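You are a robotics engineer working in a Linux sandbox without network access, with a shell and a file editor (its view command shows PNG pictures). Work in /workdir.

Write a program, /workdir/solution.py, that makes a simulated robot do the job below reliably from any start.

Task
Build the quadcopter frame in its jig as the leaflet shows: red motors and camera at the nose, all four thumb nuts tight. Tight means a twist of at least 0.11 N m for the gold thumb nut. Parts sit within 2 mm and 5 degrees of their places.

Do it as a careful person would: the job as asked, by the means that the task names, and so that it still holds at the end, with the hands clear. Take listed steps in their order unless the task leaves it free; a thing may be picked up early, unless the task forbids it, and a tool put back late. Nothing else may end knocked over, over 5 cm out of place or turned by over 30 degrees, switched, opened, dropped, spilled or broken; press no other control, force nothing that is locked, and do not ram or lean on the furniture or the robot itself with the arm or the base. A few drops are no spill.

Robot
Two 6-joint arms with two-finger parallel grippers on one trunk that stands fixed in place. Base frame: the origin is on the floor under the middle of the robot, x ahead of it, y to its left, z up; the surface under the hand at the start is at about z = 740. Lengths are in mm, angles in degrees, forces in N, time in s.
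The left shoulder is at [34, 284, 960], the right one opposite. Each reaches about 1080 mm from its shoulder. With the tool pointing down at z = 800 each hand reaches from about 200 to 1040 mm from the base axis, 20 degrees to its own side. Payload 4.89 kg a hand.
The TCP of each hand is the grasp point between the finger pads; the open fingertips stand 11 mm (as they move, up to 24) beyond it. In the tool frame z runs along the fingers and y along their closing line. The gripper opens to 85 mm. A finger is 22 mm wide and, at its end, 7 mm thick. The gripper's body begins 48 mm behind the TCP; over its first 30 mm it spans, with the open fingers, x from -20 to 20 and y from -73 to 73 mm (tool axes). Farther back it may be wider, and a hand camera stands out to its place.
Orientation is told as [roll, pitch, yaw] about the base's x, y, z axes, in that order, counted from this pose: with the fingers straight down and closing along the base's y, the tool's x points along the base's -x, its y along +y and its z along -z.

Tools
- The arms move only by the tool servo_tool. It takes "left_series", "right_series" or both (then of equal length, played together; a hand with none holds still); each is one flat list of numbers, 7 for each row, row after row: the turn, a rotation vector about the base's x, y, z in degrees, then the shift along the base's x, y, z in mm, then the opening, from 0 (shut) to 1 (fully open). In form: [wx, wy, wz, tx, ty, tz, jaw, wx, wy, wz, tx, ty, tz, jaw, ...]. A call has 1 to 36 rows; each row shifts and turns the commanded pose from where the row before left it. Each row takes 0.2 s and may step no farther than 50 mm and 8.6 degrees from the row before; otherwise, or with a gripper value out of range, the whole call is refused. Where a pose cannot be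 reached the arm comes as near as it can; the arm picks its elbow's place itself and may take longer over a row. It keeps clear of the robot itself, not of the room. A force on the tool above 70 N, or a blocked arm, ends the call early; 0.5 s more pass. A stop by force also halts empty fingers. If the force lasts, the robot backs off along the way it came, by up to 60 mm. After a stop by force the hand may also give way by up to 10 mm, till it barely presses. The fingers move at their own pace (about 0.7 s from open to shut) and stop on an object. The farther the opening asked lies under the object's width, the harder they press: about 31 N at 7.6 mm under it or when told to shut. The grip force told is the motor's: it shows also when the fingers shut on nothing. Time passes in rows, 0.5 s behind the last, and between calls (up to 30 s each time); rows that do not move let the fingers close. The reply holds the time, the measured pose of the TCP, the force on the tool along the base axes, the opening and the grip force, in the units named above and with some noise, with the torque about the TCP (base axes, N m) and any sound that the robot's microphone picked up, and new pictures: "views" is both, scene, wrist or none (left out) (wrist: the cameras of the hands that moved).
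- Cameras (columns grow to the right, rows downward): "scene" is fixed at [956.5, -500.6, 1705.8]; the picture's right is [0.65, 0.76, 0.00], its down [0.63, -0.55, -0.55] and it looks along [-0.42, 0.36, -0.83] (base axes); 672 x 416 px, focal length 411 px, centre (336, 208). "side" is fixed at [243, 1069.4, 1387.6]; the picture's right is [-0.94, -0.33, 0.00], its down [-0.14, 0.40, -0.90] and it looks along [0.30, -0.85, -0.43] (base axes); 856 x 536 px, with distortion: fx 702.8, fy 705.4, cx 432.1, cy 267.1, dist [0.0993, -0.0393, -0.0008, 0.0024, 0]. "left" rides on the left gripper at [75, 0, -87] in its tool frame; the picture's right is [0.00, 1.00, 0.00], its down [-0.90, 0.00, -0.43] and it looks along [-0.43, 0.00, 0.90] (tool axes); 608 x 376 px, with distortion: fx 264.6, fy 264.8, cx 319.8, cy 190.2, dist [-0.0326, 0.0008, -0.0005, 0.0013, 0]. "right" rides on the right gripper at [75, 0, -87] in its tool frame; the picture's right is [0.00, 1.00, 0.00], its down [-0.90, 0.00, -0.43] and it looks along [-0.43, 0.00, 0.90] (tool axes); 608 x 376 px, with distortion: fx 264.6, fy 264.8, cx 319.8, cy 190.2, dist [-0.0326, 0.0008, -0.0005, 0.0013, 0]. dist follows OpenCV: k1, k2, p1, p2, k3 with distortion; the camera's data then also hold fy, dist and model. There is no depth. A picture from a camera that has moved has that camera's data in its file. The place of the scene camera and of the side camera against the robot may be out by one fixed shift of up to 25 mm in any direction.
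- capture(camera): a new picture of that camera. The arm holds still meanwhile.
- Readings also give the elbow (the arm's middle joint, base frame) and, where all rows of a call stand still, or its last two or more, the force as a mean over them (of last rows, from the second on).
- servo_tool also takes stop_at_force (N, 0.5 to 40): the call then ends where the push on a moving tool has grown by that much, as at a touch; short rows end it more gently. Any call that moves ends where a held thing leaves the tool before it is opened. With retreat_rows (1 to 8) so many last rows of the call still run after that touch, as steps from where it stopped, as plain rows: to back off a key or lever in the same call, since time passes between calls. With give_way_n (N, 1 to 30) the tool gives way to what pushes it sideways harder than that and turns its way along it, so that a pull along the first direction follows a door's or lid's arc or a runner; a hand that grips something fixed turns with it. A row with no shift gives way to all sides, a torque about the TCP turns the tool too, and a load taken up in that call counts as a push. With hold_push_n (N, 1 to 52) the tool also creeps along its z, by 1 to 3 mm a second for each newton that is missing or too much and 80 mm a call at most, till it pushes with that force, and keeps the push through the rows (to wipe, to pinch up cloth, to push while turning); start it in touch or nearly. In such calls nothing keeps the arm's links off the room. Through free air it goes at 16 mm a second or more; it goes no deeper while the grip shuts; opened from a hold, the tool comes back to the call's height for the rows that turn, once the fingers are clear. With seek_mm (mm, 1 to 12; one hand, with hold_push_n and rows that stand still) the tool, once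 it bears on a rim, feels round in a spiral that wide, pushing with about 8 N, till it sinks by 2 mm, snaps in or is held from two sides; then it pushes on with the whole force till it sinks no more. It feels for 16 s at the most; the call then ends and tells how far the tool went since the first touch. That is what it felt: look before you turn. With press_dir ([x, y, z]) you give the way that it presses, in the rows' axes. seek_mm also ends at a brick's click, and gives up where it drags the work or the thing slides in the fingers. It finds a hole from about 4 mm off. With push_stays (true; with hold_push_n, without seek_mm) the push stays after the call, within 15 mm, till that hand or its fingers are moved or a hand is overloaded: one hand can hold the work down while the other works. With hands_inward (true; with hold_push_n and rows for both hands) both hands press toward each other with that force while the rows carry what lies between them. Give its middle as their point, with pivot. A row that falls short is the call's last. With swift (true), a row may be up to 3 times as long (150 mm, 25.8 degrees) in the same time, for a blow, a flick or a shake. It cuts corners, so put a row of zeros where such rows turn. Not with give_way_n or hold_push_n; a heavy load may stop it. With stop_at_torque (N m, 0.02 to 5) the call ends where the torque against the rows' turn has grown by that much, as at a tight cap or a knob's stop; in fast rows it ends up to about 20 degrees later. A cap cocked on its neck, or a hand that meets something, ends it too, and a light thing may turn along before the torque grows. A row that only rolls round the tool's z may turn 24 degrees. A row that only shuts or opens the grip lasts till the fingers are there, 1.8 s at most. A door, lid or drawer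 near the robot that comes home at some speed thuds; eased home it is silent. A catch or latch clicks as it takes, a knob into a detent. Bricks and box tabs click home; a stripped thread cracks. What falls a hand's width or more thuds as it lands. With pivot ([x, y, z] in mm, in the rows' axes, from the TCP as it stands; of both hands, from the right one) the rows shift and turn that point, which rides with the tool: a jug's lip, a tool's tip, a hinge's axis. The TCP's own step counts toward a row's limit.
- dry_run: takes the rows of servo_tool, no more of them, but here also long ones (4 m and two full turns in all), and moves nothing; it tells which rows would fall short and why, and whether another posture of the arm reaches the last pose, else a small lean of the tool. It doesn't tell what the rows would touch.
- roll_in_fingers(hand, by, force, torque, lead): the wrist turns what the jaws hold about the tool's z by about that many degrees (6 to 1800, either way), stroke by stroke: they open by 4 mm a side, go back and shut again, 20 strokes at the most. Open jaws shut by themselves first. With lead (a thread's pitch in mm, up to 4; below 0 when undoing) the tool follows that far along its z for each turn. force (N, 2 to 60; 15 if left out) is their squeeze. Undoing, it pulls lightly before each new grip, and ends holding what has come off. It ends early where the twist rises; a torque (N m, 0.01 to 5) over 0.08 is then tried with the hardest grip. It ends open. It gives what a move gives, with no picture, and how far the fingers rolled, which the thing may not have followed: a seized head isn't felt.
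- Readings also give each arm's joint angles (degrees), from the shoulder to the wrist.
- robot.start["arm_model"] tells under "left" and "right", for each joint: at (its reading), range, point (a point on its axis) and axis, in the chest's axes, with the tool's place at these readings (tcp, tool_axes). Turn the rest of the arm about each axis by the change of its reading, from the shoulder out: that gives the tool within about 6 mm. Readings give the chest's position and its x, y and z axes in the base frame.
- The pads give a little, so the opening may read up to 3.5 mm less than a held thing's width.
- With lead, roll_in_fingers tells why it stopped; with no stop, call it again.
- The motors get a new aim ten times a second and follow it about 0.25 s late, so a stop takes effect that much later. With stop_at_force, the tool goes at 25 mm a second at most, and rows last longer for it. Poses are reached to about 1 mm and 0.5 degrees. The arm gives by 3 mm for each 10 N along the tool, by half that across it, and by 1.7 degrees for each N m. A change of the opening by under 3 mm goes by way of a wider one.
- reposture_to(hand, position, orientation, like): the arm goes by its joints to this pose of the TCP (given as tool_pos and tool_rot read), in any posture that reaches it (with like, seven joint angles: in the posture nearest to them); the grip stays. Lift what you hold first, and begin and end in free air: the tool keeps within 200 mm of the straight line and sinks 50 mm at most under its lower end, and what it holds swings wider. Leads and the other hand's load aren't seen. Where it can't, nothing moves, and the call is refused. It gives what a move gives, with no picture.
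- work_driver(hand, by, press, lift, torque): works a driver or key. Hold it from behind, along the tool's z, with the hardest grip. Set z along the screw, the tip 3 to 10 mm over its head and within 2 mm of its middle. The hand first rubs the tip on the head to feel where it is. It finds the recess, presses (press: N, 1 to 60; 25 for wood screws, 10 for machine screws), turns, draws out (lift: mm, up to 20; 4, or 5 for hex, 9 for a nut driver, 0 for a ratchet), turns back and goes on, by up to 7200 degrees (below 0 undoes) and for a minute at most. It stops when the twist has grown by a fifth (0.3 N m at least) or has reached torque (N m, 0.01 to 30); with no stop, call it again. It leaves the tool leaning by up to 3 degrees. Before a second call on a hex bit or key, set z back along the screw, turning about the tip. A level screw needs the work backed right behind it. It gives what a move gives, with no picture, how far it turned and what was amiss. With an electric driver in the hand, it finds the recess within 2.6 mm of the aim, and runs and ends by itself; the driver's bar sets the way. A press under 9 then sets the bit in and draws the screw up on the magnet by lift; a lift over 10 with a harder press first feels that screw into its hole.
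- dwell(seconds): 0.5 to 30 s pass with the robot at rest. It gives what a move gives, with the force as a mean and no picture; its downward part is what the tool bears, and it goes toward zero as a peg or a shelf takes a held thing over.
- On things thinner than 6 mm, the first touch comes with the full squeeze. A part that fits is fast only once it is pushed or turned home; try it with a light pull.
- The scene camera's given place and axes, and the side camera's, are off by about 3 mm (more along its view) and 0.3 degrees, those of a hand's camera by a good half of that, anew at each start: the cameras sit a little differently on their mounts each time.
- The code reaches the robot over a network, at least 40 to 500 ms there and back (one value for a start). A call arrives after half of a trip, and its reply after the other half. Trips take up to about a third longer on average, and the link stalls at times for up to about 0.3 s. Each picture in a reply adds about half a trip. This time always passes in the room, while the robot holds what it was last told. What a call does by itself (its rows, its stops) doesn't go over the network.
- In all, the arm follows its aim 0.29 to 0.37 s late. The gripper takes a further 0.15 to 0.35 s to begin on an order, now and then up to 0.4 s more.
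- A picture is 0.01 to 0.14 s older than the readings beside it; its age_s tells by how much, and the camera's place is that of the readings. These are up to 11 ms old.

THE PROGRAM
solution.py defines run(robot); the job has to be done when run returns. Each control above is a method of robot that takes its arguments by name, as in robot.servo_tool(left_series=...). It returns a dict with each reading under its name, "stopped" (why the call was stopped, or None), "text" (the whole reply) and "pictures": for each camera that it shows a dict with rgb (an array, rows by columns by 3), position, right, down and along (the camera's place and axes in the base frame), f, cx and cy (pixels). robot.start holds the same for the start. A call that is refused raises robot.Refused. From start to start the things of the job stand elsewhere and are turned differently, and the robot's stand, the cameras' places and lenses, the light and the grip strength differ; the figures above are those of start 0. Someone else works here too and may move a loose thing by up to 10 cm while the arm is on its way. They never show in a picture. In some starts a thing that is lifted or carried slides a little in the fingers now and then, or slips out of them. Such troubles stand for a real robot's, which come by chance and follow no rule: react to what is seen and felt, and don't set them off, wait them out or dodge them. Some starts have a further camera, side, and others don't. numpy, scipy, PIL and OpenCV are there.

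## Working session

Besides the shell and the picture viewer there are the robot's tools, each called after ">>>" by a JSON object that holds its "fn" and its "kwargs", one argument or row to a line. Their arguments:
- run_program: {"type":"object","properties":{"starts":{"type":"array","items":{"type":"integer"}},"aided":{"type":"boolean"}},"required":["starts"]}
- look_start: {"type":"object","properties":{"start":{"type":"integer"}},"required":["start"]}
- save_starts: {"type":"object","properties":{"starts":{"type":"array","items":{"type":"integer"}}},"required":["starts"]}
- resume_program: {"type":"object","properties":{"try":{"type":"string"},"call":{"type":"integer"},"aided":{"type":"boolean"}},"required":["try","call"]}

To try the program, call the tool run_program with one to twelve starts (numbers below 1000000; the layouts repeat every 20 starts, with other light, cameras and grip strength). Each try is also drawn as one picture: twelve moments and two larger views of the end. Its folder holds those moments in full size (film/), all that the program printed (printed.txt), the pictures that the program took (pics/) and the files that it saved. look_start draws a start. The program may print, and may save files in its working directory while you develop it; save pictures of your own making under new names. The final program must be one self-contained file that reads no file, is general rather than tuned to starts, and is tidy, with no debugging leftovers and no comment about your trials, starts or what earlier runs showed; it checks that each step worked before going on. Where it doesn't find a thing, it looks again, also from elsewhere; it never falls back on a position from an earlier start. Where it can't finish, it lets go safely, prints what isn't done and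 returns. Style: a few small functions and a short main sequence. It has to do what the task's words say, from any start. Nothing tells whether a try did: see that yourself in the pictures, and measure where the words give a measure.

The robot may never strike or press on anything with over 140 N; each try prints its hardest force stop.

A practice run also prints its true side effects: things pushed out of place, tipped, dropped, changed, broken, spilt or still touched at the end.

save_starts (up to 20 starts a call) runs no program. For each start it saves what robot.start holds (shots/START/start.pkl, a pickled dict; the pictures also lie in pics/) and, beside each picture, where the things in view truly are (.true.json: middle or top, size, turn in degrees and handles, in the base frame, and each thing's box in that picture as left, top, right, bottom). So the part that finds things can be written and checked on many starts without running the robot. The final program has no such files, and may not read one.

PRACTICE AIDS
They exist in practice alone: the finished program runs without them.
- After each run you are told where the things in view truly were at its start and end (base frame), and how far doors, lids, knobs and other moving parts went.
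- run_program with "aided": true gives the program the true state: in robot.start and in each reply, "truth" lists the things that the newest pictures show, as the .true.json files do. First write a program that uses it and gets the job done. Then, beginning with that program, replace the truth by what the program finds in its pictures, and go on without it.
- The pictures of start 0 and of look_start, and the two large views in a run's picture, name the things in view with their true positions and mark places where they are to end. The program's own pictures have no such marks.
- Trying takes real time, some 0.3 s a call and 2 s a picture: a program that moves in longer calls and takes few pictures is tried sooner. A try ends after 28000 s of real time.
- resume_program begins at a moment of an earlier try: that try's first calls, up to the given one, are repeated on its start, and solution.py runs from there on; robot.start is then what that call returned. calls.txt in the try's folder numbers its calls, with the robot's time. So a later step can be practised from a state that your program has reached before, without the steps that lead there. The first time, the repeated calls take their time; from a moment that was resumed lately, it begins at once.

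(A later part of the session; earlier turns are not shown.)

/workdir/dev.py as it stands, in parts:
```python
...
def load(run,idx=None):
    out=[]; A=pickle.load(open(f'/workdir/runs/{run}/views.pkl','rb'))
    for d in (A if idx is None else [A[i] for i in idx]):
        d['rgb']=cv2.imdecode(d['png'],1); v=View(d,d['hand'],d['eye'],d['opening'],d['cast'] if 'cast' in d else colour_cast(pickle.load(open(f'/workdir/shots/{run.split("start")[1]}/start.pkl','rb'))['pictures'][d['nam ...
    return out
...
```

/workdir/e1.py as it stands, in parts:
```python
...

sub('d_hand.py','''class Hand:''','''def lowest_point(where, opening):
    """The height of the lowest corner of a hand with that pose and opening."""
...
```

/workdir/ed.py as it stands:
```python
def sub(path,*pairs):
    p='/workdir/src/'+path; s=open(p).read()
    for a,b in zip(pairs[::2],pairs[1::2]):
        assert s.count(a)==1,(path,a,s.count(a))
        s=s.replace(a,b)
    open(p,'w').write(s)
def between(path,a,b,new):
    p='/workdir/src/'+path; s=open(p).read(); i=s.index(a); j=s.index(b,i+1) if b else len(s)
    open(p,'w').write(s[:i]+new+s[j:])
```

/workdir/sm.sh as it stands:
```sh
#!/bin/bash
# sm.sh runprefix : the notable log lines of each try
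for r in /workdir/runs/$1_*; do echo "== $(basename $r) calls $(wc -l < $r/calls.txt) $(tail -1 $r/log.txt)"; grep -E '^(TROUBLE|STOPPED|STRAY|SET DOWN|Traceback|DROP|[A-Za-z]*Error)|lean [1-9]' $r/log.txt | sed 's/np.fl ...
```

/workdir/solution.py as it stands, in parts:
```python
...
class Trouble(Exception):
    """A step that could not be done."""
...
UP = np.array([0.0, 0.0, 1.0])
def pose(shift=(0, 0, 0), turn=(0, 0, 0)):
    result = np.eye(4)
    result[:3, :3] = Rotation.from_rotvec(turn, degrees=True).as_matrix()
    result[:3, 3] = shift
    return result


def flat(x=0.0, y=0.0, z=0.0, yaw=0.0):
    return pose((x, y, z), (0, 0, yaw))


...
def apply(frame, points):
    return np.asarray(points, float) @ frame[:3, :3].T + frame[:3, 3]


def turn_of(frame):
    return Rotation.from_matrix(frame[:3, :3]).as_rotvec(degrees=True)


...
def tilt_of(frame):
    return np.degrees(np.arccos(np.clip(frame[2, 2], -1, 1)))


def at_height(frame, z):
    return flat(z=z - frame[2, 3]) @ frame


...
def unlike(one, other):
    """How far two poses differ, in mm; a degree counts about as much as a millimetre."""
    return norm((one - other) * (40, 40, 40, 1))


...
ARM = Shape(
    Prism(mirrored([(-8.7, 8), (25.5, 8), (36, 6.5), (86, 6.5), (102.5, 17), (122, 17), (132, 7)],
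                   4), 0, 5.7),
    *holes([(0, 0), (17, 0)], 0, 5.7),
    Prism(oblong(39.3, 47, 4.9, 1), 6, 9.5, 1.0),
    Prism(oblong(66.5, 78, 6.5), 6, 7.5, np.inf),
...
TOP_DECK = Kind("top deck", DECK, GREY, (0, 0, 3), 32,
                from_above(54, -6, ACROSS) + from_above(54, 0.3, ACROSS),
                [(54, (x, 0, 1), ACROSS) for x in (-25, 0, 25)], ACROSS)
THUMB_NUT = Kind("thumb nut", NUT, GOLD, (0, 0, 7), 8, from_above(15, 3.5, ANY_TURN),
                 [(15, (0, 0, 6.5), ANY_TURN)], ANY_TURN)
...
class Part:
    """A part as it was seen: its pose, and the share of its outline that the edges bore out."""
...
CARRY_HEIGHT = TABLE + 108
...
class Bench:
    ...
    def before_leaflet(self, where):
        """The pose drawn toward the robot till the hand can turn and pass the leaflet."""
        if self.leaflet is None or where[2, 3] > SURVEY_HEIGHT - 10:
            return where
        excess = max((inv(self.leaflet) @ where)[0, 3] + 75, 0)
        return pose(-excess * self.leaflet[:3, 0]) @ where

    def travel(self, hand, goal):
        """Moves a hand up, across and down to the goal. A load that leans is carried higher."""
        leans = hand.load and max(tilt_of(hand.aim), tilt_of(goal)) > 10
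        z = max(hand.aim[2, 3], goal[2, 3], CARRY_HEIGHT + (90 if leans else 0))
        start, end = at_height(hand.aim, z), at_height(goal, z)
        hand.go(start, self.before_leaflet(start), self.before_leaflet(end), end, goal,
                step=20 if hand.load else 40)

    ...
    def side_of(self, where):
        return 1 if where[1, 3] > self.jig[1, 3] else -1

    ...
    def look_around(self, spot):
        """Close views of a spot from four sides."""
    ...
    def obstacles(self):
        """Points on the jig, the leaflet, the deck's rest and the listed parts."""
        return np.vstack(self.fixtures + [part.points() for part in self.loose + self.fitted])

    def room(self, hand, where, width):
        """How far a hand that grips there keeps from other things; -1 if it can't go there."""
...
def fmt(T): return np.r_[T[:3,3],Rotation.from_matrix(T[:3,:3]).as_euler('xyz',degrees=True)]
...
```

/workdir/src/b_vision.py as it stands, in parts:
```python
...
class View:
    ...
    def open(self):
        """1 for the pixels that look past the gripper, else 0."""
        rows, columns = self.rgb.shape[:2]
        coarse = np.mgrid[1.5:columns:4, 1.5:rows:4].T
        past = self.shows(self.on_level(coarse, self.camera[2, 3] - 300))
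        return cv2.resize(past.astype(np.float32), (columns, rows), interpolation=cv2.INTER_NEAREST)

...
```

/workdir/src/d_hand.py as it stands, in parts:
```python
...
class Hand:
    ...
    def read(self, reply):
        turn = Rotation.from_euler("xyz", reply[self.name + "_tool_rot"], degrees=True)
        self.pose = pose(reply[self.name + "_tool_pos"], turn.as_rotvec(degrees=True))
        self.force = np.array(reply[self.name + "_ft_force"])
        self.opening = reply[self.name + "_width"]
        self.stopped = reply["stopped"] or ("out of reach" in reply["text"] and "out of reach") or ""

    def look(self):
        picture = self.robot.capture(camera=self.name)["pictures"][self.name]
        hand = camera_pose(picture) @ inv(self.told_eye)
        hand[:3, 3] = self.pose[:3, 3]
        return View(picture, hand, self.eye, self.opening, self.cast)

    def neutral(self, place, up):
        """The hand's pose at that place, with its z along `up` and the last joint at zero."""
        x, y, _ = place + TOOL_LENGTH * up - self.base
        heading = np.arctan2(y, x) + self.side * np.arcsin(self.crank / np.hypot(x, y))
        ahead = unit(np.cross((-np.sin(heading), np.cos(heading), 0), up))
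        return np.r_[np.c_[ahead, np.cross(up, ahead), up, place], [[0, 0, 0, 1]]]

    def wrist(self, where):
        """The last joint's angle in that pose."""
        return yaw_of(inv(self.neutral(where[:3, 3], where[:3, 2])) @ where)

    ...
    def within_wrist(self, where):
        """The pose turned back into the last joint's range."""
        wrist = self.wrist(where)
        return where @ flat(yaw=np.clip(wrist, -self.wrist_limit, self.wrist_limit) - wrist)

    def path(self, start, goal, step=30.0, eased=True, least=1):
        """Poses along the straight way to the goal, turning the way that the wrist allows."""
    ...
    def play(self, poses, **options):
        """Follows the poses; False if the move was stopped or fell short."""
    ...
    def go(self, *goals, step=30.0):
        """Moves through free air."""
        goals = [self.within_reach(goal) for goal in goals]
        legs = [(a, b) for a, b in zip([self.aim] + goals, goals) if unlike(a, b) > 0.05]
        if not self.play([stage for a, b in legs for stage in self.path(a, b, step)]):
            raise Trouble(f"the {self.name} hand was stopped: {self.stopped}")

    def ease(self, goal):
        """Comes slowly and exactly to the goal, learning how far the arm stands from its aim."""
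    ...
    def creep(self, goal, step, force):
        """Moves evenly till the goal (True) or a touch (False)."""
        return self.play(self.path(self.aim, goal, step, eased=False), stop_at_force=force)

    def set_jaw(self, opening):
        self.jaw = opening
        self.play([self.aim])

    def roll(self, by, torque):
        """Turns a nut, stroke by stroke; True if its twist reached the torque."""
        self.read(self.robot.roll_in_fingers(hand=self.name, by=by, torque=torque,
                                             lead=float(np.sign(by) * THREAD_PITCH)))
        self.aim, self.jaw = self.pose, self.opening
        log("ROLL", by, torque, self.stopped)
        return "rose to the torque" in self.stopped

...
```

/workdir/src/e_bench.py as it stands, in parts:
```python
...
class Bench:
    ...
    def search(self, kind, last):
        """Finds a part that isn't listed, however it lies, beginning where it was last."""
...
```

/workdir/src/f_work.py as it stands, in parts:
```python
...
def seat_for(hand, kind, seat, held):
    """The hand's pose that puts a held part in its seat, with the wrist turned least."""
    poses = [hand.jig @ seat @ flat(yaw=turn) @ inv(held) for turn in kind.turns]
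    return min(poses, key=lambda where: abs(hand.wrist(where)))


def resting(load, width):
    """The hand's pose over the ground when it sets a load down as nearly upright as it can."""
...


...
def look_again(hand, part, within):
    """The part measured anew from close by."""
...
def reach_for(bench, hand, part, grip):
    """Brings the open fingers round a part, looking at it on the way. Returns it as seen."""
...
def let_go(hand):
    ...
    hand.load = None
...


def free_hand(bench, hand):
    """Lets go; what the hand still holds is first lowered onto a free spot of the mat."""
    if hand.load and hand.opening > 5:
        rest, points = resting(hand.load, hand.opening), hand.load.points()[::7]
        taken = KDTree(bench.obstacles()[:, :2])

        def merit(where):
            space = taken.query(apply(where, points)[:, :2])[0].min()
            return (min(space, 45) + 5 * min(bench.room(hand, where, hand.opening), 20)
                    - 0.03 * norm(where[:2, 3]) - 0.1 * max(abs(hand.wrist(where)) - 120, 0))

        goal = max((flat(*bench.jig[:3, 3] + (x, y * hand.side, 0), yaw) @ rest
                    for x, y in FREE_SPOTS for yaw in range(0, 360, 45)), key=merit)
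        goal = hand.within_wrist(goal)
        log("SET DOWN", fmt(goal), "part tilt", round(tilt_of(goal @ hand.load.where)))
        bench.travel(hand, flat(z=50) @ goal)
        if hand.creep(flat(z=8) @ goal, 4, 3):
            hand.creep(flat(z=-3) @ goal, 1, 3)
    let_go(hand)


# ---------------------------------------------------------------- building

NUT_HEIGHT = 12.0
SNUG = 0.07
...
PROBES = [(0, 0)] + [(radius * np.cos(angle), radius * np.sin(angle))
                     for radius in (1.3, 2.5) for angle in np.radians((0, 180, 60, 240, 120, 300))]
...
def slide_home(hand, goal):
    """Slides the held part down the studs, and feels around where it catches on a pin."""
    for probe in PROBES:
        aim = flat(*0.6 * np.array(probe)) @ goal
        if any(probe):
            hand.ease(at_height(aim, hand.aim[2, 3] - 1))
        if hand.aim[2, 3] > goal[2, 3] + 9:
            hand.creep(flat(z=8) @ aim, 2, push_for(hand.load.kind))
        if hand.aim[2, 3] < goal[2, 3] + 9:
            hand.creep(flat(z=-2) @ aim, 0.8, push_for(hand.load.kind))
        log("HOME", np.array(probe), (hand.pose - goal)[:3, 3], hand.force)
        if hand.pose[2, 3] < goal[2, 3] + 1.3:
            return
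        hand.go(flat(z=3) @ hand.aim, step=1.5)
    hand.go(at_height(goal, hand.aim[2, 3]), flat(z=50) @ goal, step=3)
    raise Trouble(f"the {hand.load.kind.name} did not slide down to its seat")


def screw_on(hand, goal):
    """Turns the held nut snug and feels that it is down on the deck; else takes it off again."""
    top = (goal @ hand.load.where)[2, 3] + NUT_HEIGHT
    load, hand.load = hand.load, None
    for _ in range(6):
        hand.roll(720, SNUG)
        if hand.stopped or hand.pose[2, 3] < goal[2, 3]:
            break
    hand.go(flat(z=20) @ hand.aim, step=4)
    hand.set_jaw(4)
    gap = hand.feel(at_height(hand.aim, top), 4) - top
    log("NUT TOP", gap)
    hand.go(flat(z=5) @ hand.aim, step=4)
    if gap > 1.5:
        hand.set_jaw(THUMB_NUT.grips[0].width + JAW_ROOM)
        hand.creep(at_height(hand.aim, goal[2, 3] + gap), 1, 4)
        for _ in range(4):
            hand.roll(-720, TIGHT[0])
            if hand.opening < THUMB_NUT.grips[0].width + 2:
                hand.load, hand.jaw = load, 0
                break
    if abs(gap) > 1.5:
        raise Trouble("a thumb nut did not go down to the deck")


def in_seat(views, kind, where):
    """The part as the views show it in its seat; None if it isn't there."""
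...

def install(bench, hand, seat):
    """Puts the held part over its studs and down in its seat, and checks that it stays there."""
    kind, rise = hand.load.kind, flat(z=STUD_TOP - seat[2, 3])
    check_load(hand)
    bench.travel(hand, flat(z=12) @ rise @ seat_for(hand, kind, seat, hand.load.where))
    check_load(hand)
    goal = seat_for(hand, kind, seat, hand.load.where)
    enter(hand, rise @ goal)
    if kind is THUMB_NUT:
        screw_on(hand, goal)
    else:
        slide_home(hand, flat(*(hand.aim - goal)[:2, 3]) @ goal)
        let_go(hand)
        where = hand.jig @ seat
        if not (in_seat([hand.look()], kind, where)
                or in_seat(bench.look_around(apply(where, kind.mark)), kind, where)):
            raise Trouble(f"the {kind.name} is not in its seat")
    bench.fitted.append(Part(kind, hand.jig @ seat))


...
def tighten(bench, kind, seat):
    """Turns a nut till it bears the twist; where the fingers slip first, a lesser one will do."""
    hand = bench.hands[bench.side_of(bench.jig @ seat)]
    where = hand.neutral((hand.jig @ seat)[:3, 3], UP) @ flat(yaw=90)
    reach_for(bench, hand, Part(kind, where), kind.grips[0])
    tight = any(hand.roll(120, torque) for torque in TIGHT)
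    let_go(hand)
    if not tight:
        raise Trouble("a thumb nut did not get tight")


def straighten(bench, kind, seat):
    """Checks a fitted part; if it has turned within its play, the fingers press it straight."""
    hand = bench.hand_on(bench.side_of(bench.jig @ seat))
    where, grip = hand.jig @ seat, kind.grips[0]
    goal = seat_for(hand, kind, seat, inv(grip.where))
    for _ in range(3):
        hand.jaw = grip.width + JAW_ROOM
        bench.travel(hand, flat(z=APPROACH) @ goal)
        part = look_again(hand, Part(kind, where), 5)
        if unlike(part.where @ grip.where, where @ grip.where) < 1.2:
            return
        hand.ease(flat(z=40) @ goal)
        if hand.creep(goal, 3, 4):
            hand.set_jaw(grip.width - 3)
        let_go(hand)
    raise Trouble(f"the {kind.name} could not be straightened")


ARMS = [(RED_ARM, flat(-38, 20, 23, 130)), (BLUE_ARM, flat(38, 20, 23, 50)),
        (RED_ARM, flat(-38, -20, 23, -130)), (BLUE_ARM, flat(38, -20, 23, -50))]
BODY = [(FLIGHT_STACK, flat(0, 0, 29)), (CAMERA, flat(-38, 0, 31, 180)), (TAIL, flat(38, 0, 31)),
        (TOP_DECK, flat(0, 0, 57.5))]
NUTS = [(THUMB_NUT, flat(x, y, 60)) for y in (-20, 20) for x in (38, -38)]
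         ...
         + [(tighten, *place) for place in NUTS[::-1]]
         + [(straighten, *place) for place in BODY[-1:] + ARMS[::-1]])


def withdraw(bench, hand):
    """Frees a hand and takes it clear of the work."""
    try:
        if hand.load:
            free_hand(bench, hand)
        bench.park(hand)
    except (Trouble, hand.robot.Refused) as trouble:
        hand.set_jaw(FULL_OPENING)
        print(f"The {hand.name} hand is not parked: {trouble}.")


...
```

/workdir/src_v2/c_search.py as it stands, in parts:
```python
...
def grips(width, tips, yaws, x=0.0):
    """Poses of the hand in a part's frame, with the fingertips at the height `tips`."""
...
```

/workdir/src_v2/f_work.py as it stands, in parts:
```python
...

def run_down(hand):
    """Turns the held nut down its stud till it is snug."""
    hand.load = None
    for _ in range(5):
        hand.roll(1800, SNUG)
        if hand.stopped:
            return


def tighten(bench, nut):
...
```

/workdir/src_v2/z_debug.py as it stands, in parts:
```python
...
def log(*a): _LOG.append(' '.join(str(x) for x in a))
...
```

```bash
cd /workdir && cat > t15.py <<'E'
import pickle,sys,glob,re,numpy as np
for r in sys.argv[1:]:
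    A=pickle.load(open(f'/workdir/runs/{r}/views.pkl','rb')); print('==',r); last=None; S={}
    J=[t for d in A for t in d['truth'] if 'bottom' in t['name']][0]['centre']
    for i,d in enumerate(A):
        for t in d['truth']:
            c=np.subtract(t['centre'],J)
            if 'arm' in t['name'] and abs(c[2])<1: S[('a',int(np.sign(c[0])),int(np.sign(c[1])))]=f"{c[0]:.0f},{c[1]:.0f},{t['yaw']:.0f}"
            if 'stack' in t['name'] and abs(c[2]+3)<1 or 'deck' in t['name'] and abs(c[2]-16.5)<1: S[('s',)]=f"{c[0]:.0f},{c[1]:.0f},{t['yaw']%180-90:.0f}"
        s=' | '.join(S[k] for k in sorted(S))
        if s!=last and len(S)==5: print(i,d['call'],sum('nut' in t['name'] and abs(t['centre'][2]-806)<1.1 for t in d['truth']),s); last=s
E
python3 t15.py 021_start3 021_start5 021_start13 018_start1; grep -h PLACED runs/021_*/log.txt | grep arm | sed 's/  */ /g'| head -16; cat shots/3/pics/*scene*.true.json | head -c 1200
```

```text
== 021_start3
45 177 0 -78,-68,-130 | -78,68,130 | 78,-68,-50 | 78,67,50 | 0,0,0
61 255 0 -78,-68,-130 | -78,67,130 | 78,-68,-50 | 78,67,50 | 0,0,0
71 305 1 -78,-68,-130 | -78,67,130 | 78,-68,-50 | 79,67,50 | 0,0,0
75 331 2 -79,-66,-130 | -78,68,131 | 77,-68,-51 | 79,66,49 | 0,0,-1
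79 356 3 -79,-66,-131 | -78,68,131 | 76,-69,-51 | 79,65,49 | 0,0,-1
83 381 4 -78,-68,-130 | -79,66,132 | 77,-68,-50 | 78,67,50 | 0,0,0
85 395 4 -78,-67,-130 | -78,67,131 | 77,-69,-51 | 79,66,49 | 0,0,-1
87 412 4 -79,-66,-131 | -78,68,130 | 76,-69,-51 | 79,65,49 | 0,0,-1
89 425 4 -79,-66,-131 | -77,68,130 | 76,-69,-51 | 79,65,49 | 0,0,-1
91 439 4 -79,-66,-131 | -78,68,131 | 76,-69,-51 | 79,65,49 | 0,0,-1
93 451 4 -78,-68,-130 | -79,67,131 | 78,-68,-50 | 78,66,50 | 0,0,0
97 468 4 -78,-67,-130 | -78,67,131 | 77,-69,-51 | 79,66,49 | 0,0,-1
== 021_start5
54 209 0 -77,-68,-130 | -78,67,130 | 78,-68,-50 | 78,67,50 | 0,-1,0
69 361 0 -77,-67,-130 | -78,67,130 | 78,-68,-50 | 78,67,50 | 0,0,0
83 419 1 -77,-68,-129 | -78,68,130 | 78,-68,-50 | 79,66,49 | 1,0,-1
87 445 2 -78,-69,-129 | -78,67,131 | 77,-68,-50 | 78,67,49 | 0,-1,0
91 472 3 -78,-68,-129 | -78,67,130 | 77,-68,-50 | 79,67,49 | 0,0,0
95 497 4 -78,-69,-129 | -79,66,131 | 77,-68,-50 | 78,67,50 | 0,-1,0
97 511 4 -78,-68,-129 | -78,67,130 | 77,-68,-50 | 78,66,49 | 0,0,0
99 525 4 -78,-68,-129 | -78,67,130 | 77,-68,-50 | 79,66,49 | 0,0,-1
101 538 4 -78,-68,-129 | -78,67,130 | 77,-68,-50 | 78,66,49 | 0,0,-1
103 551 4 -78,-68,-129 | -78,67,130 | 77,-68,-50 | 79,66,49 | 0,0,-1
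105 563 4 -77,-69,-129 | -78,67,131 | 78,-67,-50 | 78,67,50 | 1,0,0
107 575 4 -78,-68,-129 | -78,67,131 | 77,-68,-50 | 78,67,49 | 0,0,0
== 021_start13
75 453 0 -78,-68,-131 | -78,67,130 | 78,-68,-50 | 78,67,50 | 0,-1,0
85 504 0 -78,-68,-131 | -78,67,130 | 78,-68,-51 | 78,67,50 | 0,-1,0
90 530 0 -78,-68,-131 | -78,67,130 | 78,-68,-50 | 78,67,50 | 0,-1,0
95 559 1 -78,-67,-130 | -78,68,130 | 77,-69,-51 | 78,67,50 | 1,-1,0
99 587 2 -77,-68,-130 | -77,67,130 | 78,-68,-51 | 78,67,51 | 1,-1,0
103 615 3 -77,-68,-129 | -78,67,130 | 78,-67,-50 | 77,68,51 | 1,0,1
107 640 4 -77,-68,-130 | -77,68,130 | 78,-68,-51 | 78,67,50 | 1,-1,0
109 656 4 -78,-68,-130 | -78,68,130 | 77,-68,-51 | 78,67,50 | 0,-1,0
111 672 4 -79,-65,-131 | -76,70,128 | 76,-70,-52 | 80,65,49 | 0,-1,-2
113 687 4 -79,-65,-131 | -76,70,128 | 75,-70,-52 | 80,65,49 | 0,-1,-2
116 712 4 -79,-66,-131 | -77,69,129 | 76,-69,-51 | 79,66,50 | 0,0,-1
118 727 4 -78,-67,-130 | -78,68,130 | 77,-68,-51 | 78,67,50 | 0,-1,0
== 018_start1
45 182 0 -78,-68,-130 | -78,68,129 | 78,-67,-50 | 78,68,50 | -1,0,0
50 209 0 -78,-68,-130 | -77,68,129 | 78,-67,-50 | 78,68,50 | 0,0,0
55 238 0 -78,-67,-130 | -77,68,130 | 78,-67,-50 | 78,68,50 | 0,0,0
60 265 0 -78,-67,-130 | -78,68,129 | 78,-67,-50 | 78,68,50 | 0,0,0
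65 290 1 -78,-67,-130 | -77,68,130 | 78,-68,-49 | 78,67,51 | 0,0,-1
70 317 2 -79,-66,-131 | -77,68,130 | 77,-69,-50 | 78,66,50 | 0,0,-1
75 345 3 -78,-67,-130 | -78,67,131 | 79,-67,-49 | 77,68,51 | 0,0,0
80 379 4 -78,-68,-129 | -78,66,131 | 79,-67,-48 | 76,68,52 | 0,0,0
82 397 4 -78,-67,-130 | -78,67,130 | 78,-68,-49 | 77,67,51 | 0,0,-1
83 411 4 -78,-67,-130 | -77,67,130 | 79,-68,-49 | 77,67,51 | 0,0,-1
84 426 4 -78,-67,-130 | -77,68,130 | 79,-68,-49 | 77,67,51 | 0,0,-1
85 440 4 -79,-67,-130 | -78,68,130 | 78,-68,-49 | 77,67,51 | 0,0,-1
86 453 4 -78,-67,-130 | -77,68,130 | 78,-68,-49 | 78,67,51 | 0,0,-1
87 468 4 -79,-67,-130 | -77,68,130 | 78,-68,-49 | 77,67,51 | 0,0,-1
PLACED red motor arm 1 [ 0.53 0.32 -0. -0. -0. 0.01] 0.75
PLACED blue motor arm 1 [-0.44 0.06 0. -0. -0. -0. ] 0.82
PLACED red motor arm 1 [ 0.37 -0.25 -0. -0. 0. -0.29] 0.74
PLACED blue motor arm 1 [ 0.57 -0.75 -0. 0. -0. -0.02] 0.83
PLACED red motor arm 1 [ 0.57 -0.61 -0. -0. 0. 0.49] 0.79
PLACED blue motor arm 1 [ 0.12 -0.18 0. -0. -0. -0.2 ] 0.75
PLACED red motor arm 1 [ 0.89 -0.8 -0. 0. 0. 0.2 ] 0.79
PLACED blue motor arm 1 [ 0.04 -0.28 0. 0. -0. -0.07] 0.88
PLACED red motor arm 1 [-0.32 -0.4 -0. -0. -0. 0.33] 0.82
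PLACED blue motor arm 1 [ 0.71 0.53 0. 0. -0. -0.15] 0.8
PLACED red motor arm 1 [ 0.78 -0.02 -0. -0. 0. -0.16] 0.74
PLACED blue motor arm 1 [-0.38 0.46 -0. 0. -0. 0.15] 0.78
PLACED red motor arm 1 [ 0.69 -0.18 -0. -0. 0. 0.13] 0.81
PLACED blue motor arm 1 [-0.12 -0.15 0. -0. -0. -0.18] 0.83
PLACED red motor arm 1 [-0. 0.81 -0. -0. 0. -0.32] 0.79
PLACED blue motor arm 1 [ 0.31 0.57 0. 0. -0. -0.34] 0.73
{"time_s": 0.0, "things": [{"name": "red motor arm", "centre": [684.0, 237.0, 760.0], "size": [142.0, 34.0, 41.0], "yaw": -22.0, "tilt": 0, "foot_top_z": [740.0, 781.0], "box": [252, 189, 294, 204]}, {"name": "red motor arm", "centre": [920.0, -120.0, 760.0], "size": [142.0, 34.0, 41.0], "yaw": -89.0, "tilt": 0, "foot_top_z": [740.0, 781.0], "box": [378, 220, 409, 246]}, {"name": "blue motor arm", "centre": [773.0, -209.0, 760.0], "size": [142.0, 34.0, 41.0], "yaw": 160.0, "tilt": 0, "foot_top_z": [740.0, 781.0], "box": [346, 256, 394, 271]}, {"name": "blue motor arm", "centre": [964.0, 403.0, 760.0], "size": [142.0, 34.0, 41.0], "yaw": 107.0, "tilt": 0, "foot_top_z": [740.0, 781.0]}, {"name": "flight stack plate", "centre": [691.0, 437.0, 751.0], "size": [54.0, 94.0, 22.0], "yaw": -79.0, "tilt": 0, "foot_top_z": [740.0, 762.0], "box": [236, 166, 265, 182]}, {"name": "green camera mount", "centre": [971.0, 231.0, 753.0], "size": [55.0, 37.0, 26.0], "yaw": 152.0, "tilt": 0, "foot_top_z": [740.0, 766.0], "box": [339, 171, 354, 181]}, {"name": "orange tail mount", "centre": [717.0, -342.0, 753.0], "size": [55.0, 40.0, 26.0], "yaw": 128.0, "tilt": 0, "foot_top_z": [740.0, 766.0], "box"
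```

```bash
cd /workdir && python3 - <<'E'
import glob,re
for r in sorted(glob.glob('runs/01[89]_*')+glob.glob('runs/021_*')):
    tot=0;out=[];H=[];E=[];n=m=0
    for l in open(r+'/log.txt'):
        if 'roll_' in l and "'torque': 0.07" in l:
            tot+=float(re.search(r"rolled': ([-\d.]+)",l)[1])
            if 'rose' in l or 'slip' in l: out.append(int(tot)); tot=0
        if l.startswith('HOME'): n+=1
        if l.startswith('ENTER'): m+=1
        if l.startswith(('PLACED','NUT TOP','TROUBLE')):
            if n>1: H.append((n,l[:12]))
            if m>1: E.append((m,l[:12]))
            n=m=0
    print(r[5:],out,'home',H,'enter',E)
E
```

```text
018_start0 [2131, 2141, 2131, 2150] home [] enter []
018_start1 [2131, 2131, 2131, 2131] home [] enter [(2, 'PLACED thumb')]
018_start2 [2141, 2131, 2141, 2160] home [] enter []
018_start3 [2131, 2141, 2141, 2141] home [] enter []
018_start4 [] home [(6, 'TROUBLE the ')] enter []
018_start5 [] home [] enter []
019_start10 [2132, 2132, 2122, 2132] home [] enter []
019_start11 [] home [(13, 'TROUBLE the ')] enter []
019_start12 [] home [] enter []
019_start13 [] home [(5, 'PLACED blue ')] enter []
019_start4 [] home [] enter []
019_start6 [2131, 2121, 2131, 2142] home [] enter []
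019_start7 [] home [] enter []
019_start8 [] home [] enter []
019_start9 [] home [(13, 'TROUBLE the ')] enter []
021_start13 [2140, 2140, 2131, 2131] home [(13, 'TROUBLE the '), (13, 'TROUBLE the ')] enter []
021_start3 [2131, 2131, 2140, 2121] home [] enter []
021_start4 [2131] home [(13, 'TROUBLE the ')] enter []
021_start5 [2131, 2140, 2140, 2131] home [(13, 'TROUBLE the ')] enter []
```

```bash
cd /workdir && cat > e2.py <<'E'
from ed import *
sub('d_hand.py','''"out of reach") or ""
''','''"out of reach") or ""
        if "left the tool" in self.stopped or self.opening < 3:
            self.load = None
''')
between('f_work.py','def free_hand','# ---------------------------------------------------------------- building','''def lower_onto_mat(bench, hand):
    """Lowers the held part onto a free spot of the mat."""
    rest, points = resting(hand.load, hand.opening), hand.load.points()[::7]
    taken = KDTree(bench.obstacles()[:, :2])

    def merit(where):
        space = taken.query(apply(where, points)[:, :2])[0].min()
        return (min(space, 45) + 5 * min(bench.room(hand, where, hand.opening), 20)
                - 0.03 * norm(where[:2, 3]) - 0.1 * max(abs(hand.wrist(where)) - 120, 0))

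    goal = max((hand.within_wrist(flat(*bench.jig[:3, 3] + (x, y * hand.side, 0), yaw) @ rest)
                for x, y in FREE_SPOTS for yaw in range(0, 360, 45)), key=merit)
    log("SET DOWN", fmt(goal), "part tilt", round(tilt_of(goal @ hand.load.where)))
    bench.travel(hand, flat(z=50) @ goal)
    if hand.creep(flat(z=8) @ goal, 4, 3):
        hand.creep(flat(z=-3) @ goal, 1, 3)


def free_hand(bench, hand):
    """Sets down what the hand still holds, and draws it back."""
    try:
        if hand.load:
            lower_onto_mat(bench, hand)
    except Trouble as trouble:
        if hand.load:
            raise
        print(f"A part fell: {trouble}.")
    let_go(hand)


''')
sub('f_work.py','''    for probe in PROBES:
        aim = flat(*0.6 * np.array(probe)) @ goal''','''    for probe in PROBES[:7]:
        aim = flat(*0.75 * np.array(probe)) @ goal''',
'''    """Turns the held nut snug and feels that it is down on the deck; else takes it off again."""
    top = (goal @ hand.load.where)[2, 3] + NUT_HEIGHT
''','''    """Runs the held nut down, not yet snug, and feels its height; if wrong, takes it off again."""
    top = (goal @ hand.load.where)[2, 3] + NUT_HEIGHT
''',
'''    for _ in range(6):
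        hand.roll(720, SNUG)
        if hand.stopped or hand.pose[2, 3] < goal[2, 3]:
            break
''','''    run_down(hand)
''',
'''def screw_on(''','''def run_down(hand):
    """Turns a nut lightly, by five and a half turns or till it is snug."""
    for _ in range(3):
        hand.roll(660, SNUG)
        if hand.stopped:
            break


def screw_on(''',
'''    tight = any(''','''    run_down(hand)
    tight = any(''',
'''        part = look_again(hand, Part(kind, where), 5)
        if unlike(part.where @ grip.where, where @ grip.where) < 1.2:
            return
        hand.ease(flat(z=40) @ goal)
        if hand.creep(goal, 3, 4):
            hand.set_jaw(grip.width - 3)
        let_go(hand)
    raise Trouble(f"the {kind.name} could not be straightened")
''','''        part = in_seat([hand.look()], kind, where)
        if part and abs(apply(inv(where) @ part.where, (113, 0, 0))[1]) < 1.3:
            return
        hand.ease(flat(z=40) @ goal)
        if hand.creep(goal, 3, 4):
            hand.set_jaw(grip.width - 6)
        let_go(hand)
    check_seat(bench, hand, kind, where)
''','''    goal = seat_for(hand, kind, seat, inv(grip.where))
    for _ in range(3):''','''    goal = seat_for(hand, kind, seat, inv(grip.where))
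    for _ in range(2):''',
'''        where = hand.jig @ seat
        if not (in_seat([hand.look()], kind, where)
                or in_seat(bench.look_around(apply(where, kind.mark)), kind, where)):
            raise Trouble(f"the {kind.name} is not in its seat")
''','''        check_seat(bench, hand, kind, hand.jig @ seat)
''','''def install(''','''def check_seat(bench, hand, kind, where):
    """Looks at a fitted part from where the hand is and, in doubt, from all round."""
    if not (in_seat([hand.look()], kind, where)
            or in_seat(bench.look_around(apply(where, kind.mark)), kind, where)):
        raise Trouble(f"the {kind.name} is not in its seat")


def install(''')
between('f_work.py','STEPS = ','def withdraw','''SQUARING_UP = [(straighten, *place) for place in ARMS[:2] + BODY[-1:] + ARMS[2:]]
STEPS = ([(fit, *place) for place in ARMS + BODY + NUTS] + SQUARING_UP
         + [(tighten, *place) for place in NUTS] + SQUARING_UP)


''')
sub('f_work.py','ARMS[:2] + BODY[-1:] + ARMS[2:]','BODY[-1:] + ARMS[::-1]','for place in NUTS] + SQ','for place in NUTS[::-1]] + SQ')
E
python3 e2.py && cat > x_test.py <<'E'


_install, _withdraw, _DONE = install, withdraw, set()
DROP_P = 0.25
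def install(bench, hand, seat):
    kind, key = hand.load.kind, tuple(seat[:3, 3])
    rng = np.random.default_rng([int(bench.jig[0, 3] * 1000), len(bench.fitted)])
    if key in _DONE or rng.random() > DROP_P * (1.4 if kind is THUMB_NUT else 1):
        _DONE.add(key); return _install(bench, hand, seat)
    _DONE.add(key); width = kind.grips[0].width
    goal = at_height(seat_for(hand, kind, seat, hand.load.where), CARRY_HEIGHT)
    hand.go(at_height(hand.aim, CARRY_HEIGHT), step=20)
    hand.go(bench.before_leaflet(hand.aim), step=20)
    way = hand.path(hand.aim, goal, 20)
    if rng.random() < 0.5 and kind is not TOP_DECK:
        hand.play(way[:int(rng.uniform(0.05, 0.5) * len(way))])
        here, axis = hand.aim, rng.uniform(0, 6.3)
        hand.go(bench.before_leaflet(flat(z=30) @ here), hand.within_wrist(flat(-10, 0, 45) @ bench.before_leaflet(here) @ pose(turn=np.array((rng.choice([-1, 1]), 0, 0) if kind.shape is ARM else (np.cos(axis), np.sin(axis), 0)) * 35)))
        hand.set_jaw(width + 15); log("DROP tilted", kind.name, hand.pose[:3, 3] - bench.jig[:3, 3])
    else:
        way = (way + [way[-1]] * 3)[:int(rng.uniform(0.1, 0.85) * len(way)) + 4]
        hand.play(way[:-20]); way = way[-20:]; rows, aim = [], hand.aim
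        for i, g in enumerate(way):
            rows += [*turn_of(g @ inv(aim)), *(g - aim)[:3, 3], (width + 8) / 85 if i >= len(way) - 4 else 0]; aim = g
        hand.read(hand.robot.servo_tool(**{hand.name + "_series": [float(x) for x in rows]})); hand.aim = hand.pose; hand.jaw = width + 8
        log("DROP level", kind.name, hand.pose[:3, 3] - bench.jig[:3, 3])
    hand.load = None
    raise Trouble("x")

def withdraw(bench, hand):
    if len(bench.fitted) == 12:
        for kind, seat in NUTS:
            if bench.side_of(bench.jig @ seat) != hand.side: continue
            reach_for(bench, hand, Part(kind, hand.neutral((hand.jig @ seat)[:3, 3], UP) @ flat(yaw=90)), kind.grips[0])
            def torque(n): return np.mean([hand.robot._r.dwell(seconds=0.5)[hand.name + "_wrist_torque"][2] for _ in range(n)])
            zero = torque(5); hand.set_jaw(0); out = []
            for turn in (6, 4):
                hand.play([hand.aim @ flat(yaw=-i - 1) for i in range(turn)]); out.append(torque(8) - zero)
            let_go(hand); hand.look()
            log("TWIST", np.round(np.array(out) * 1000), round(zero * 1000))
    _withdraw(bench, hand)
E
sed -i 's/|DROP|/|DROP|TWIST|/' sm.sh; ./mk.sh x_test.py && python3 -m pyflakes solution.py
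```

```text
python3.13: No module named pyflakes
```

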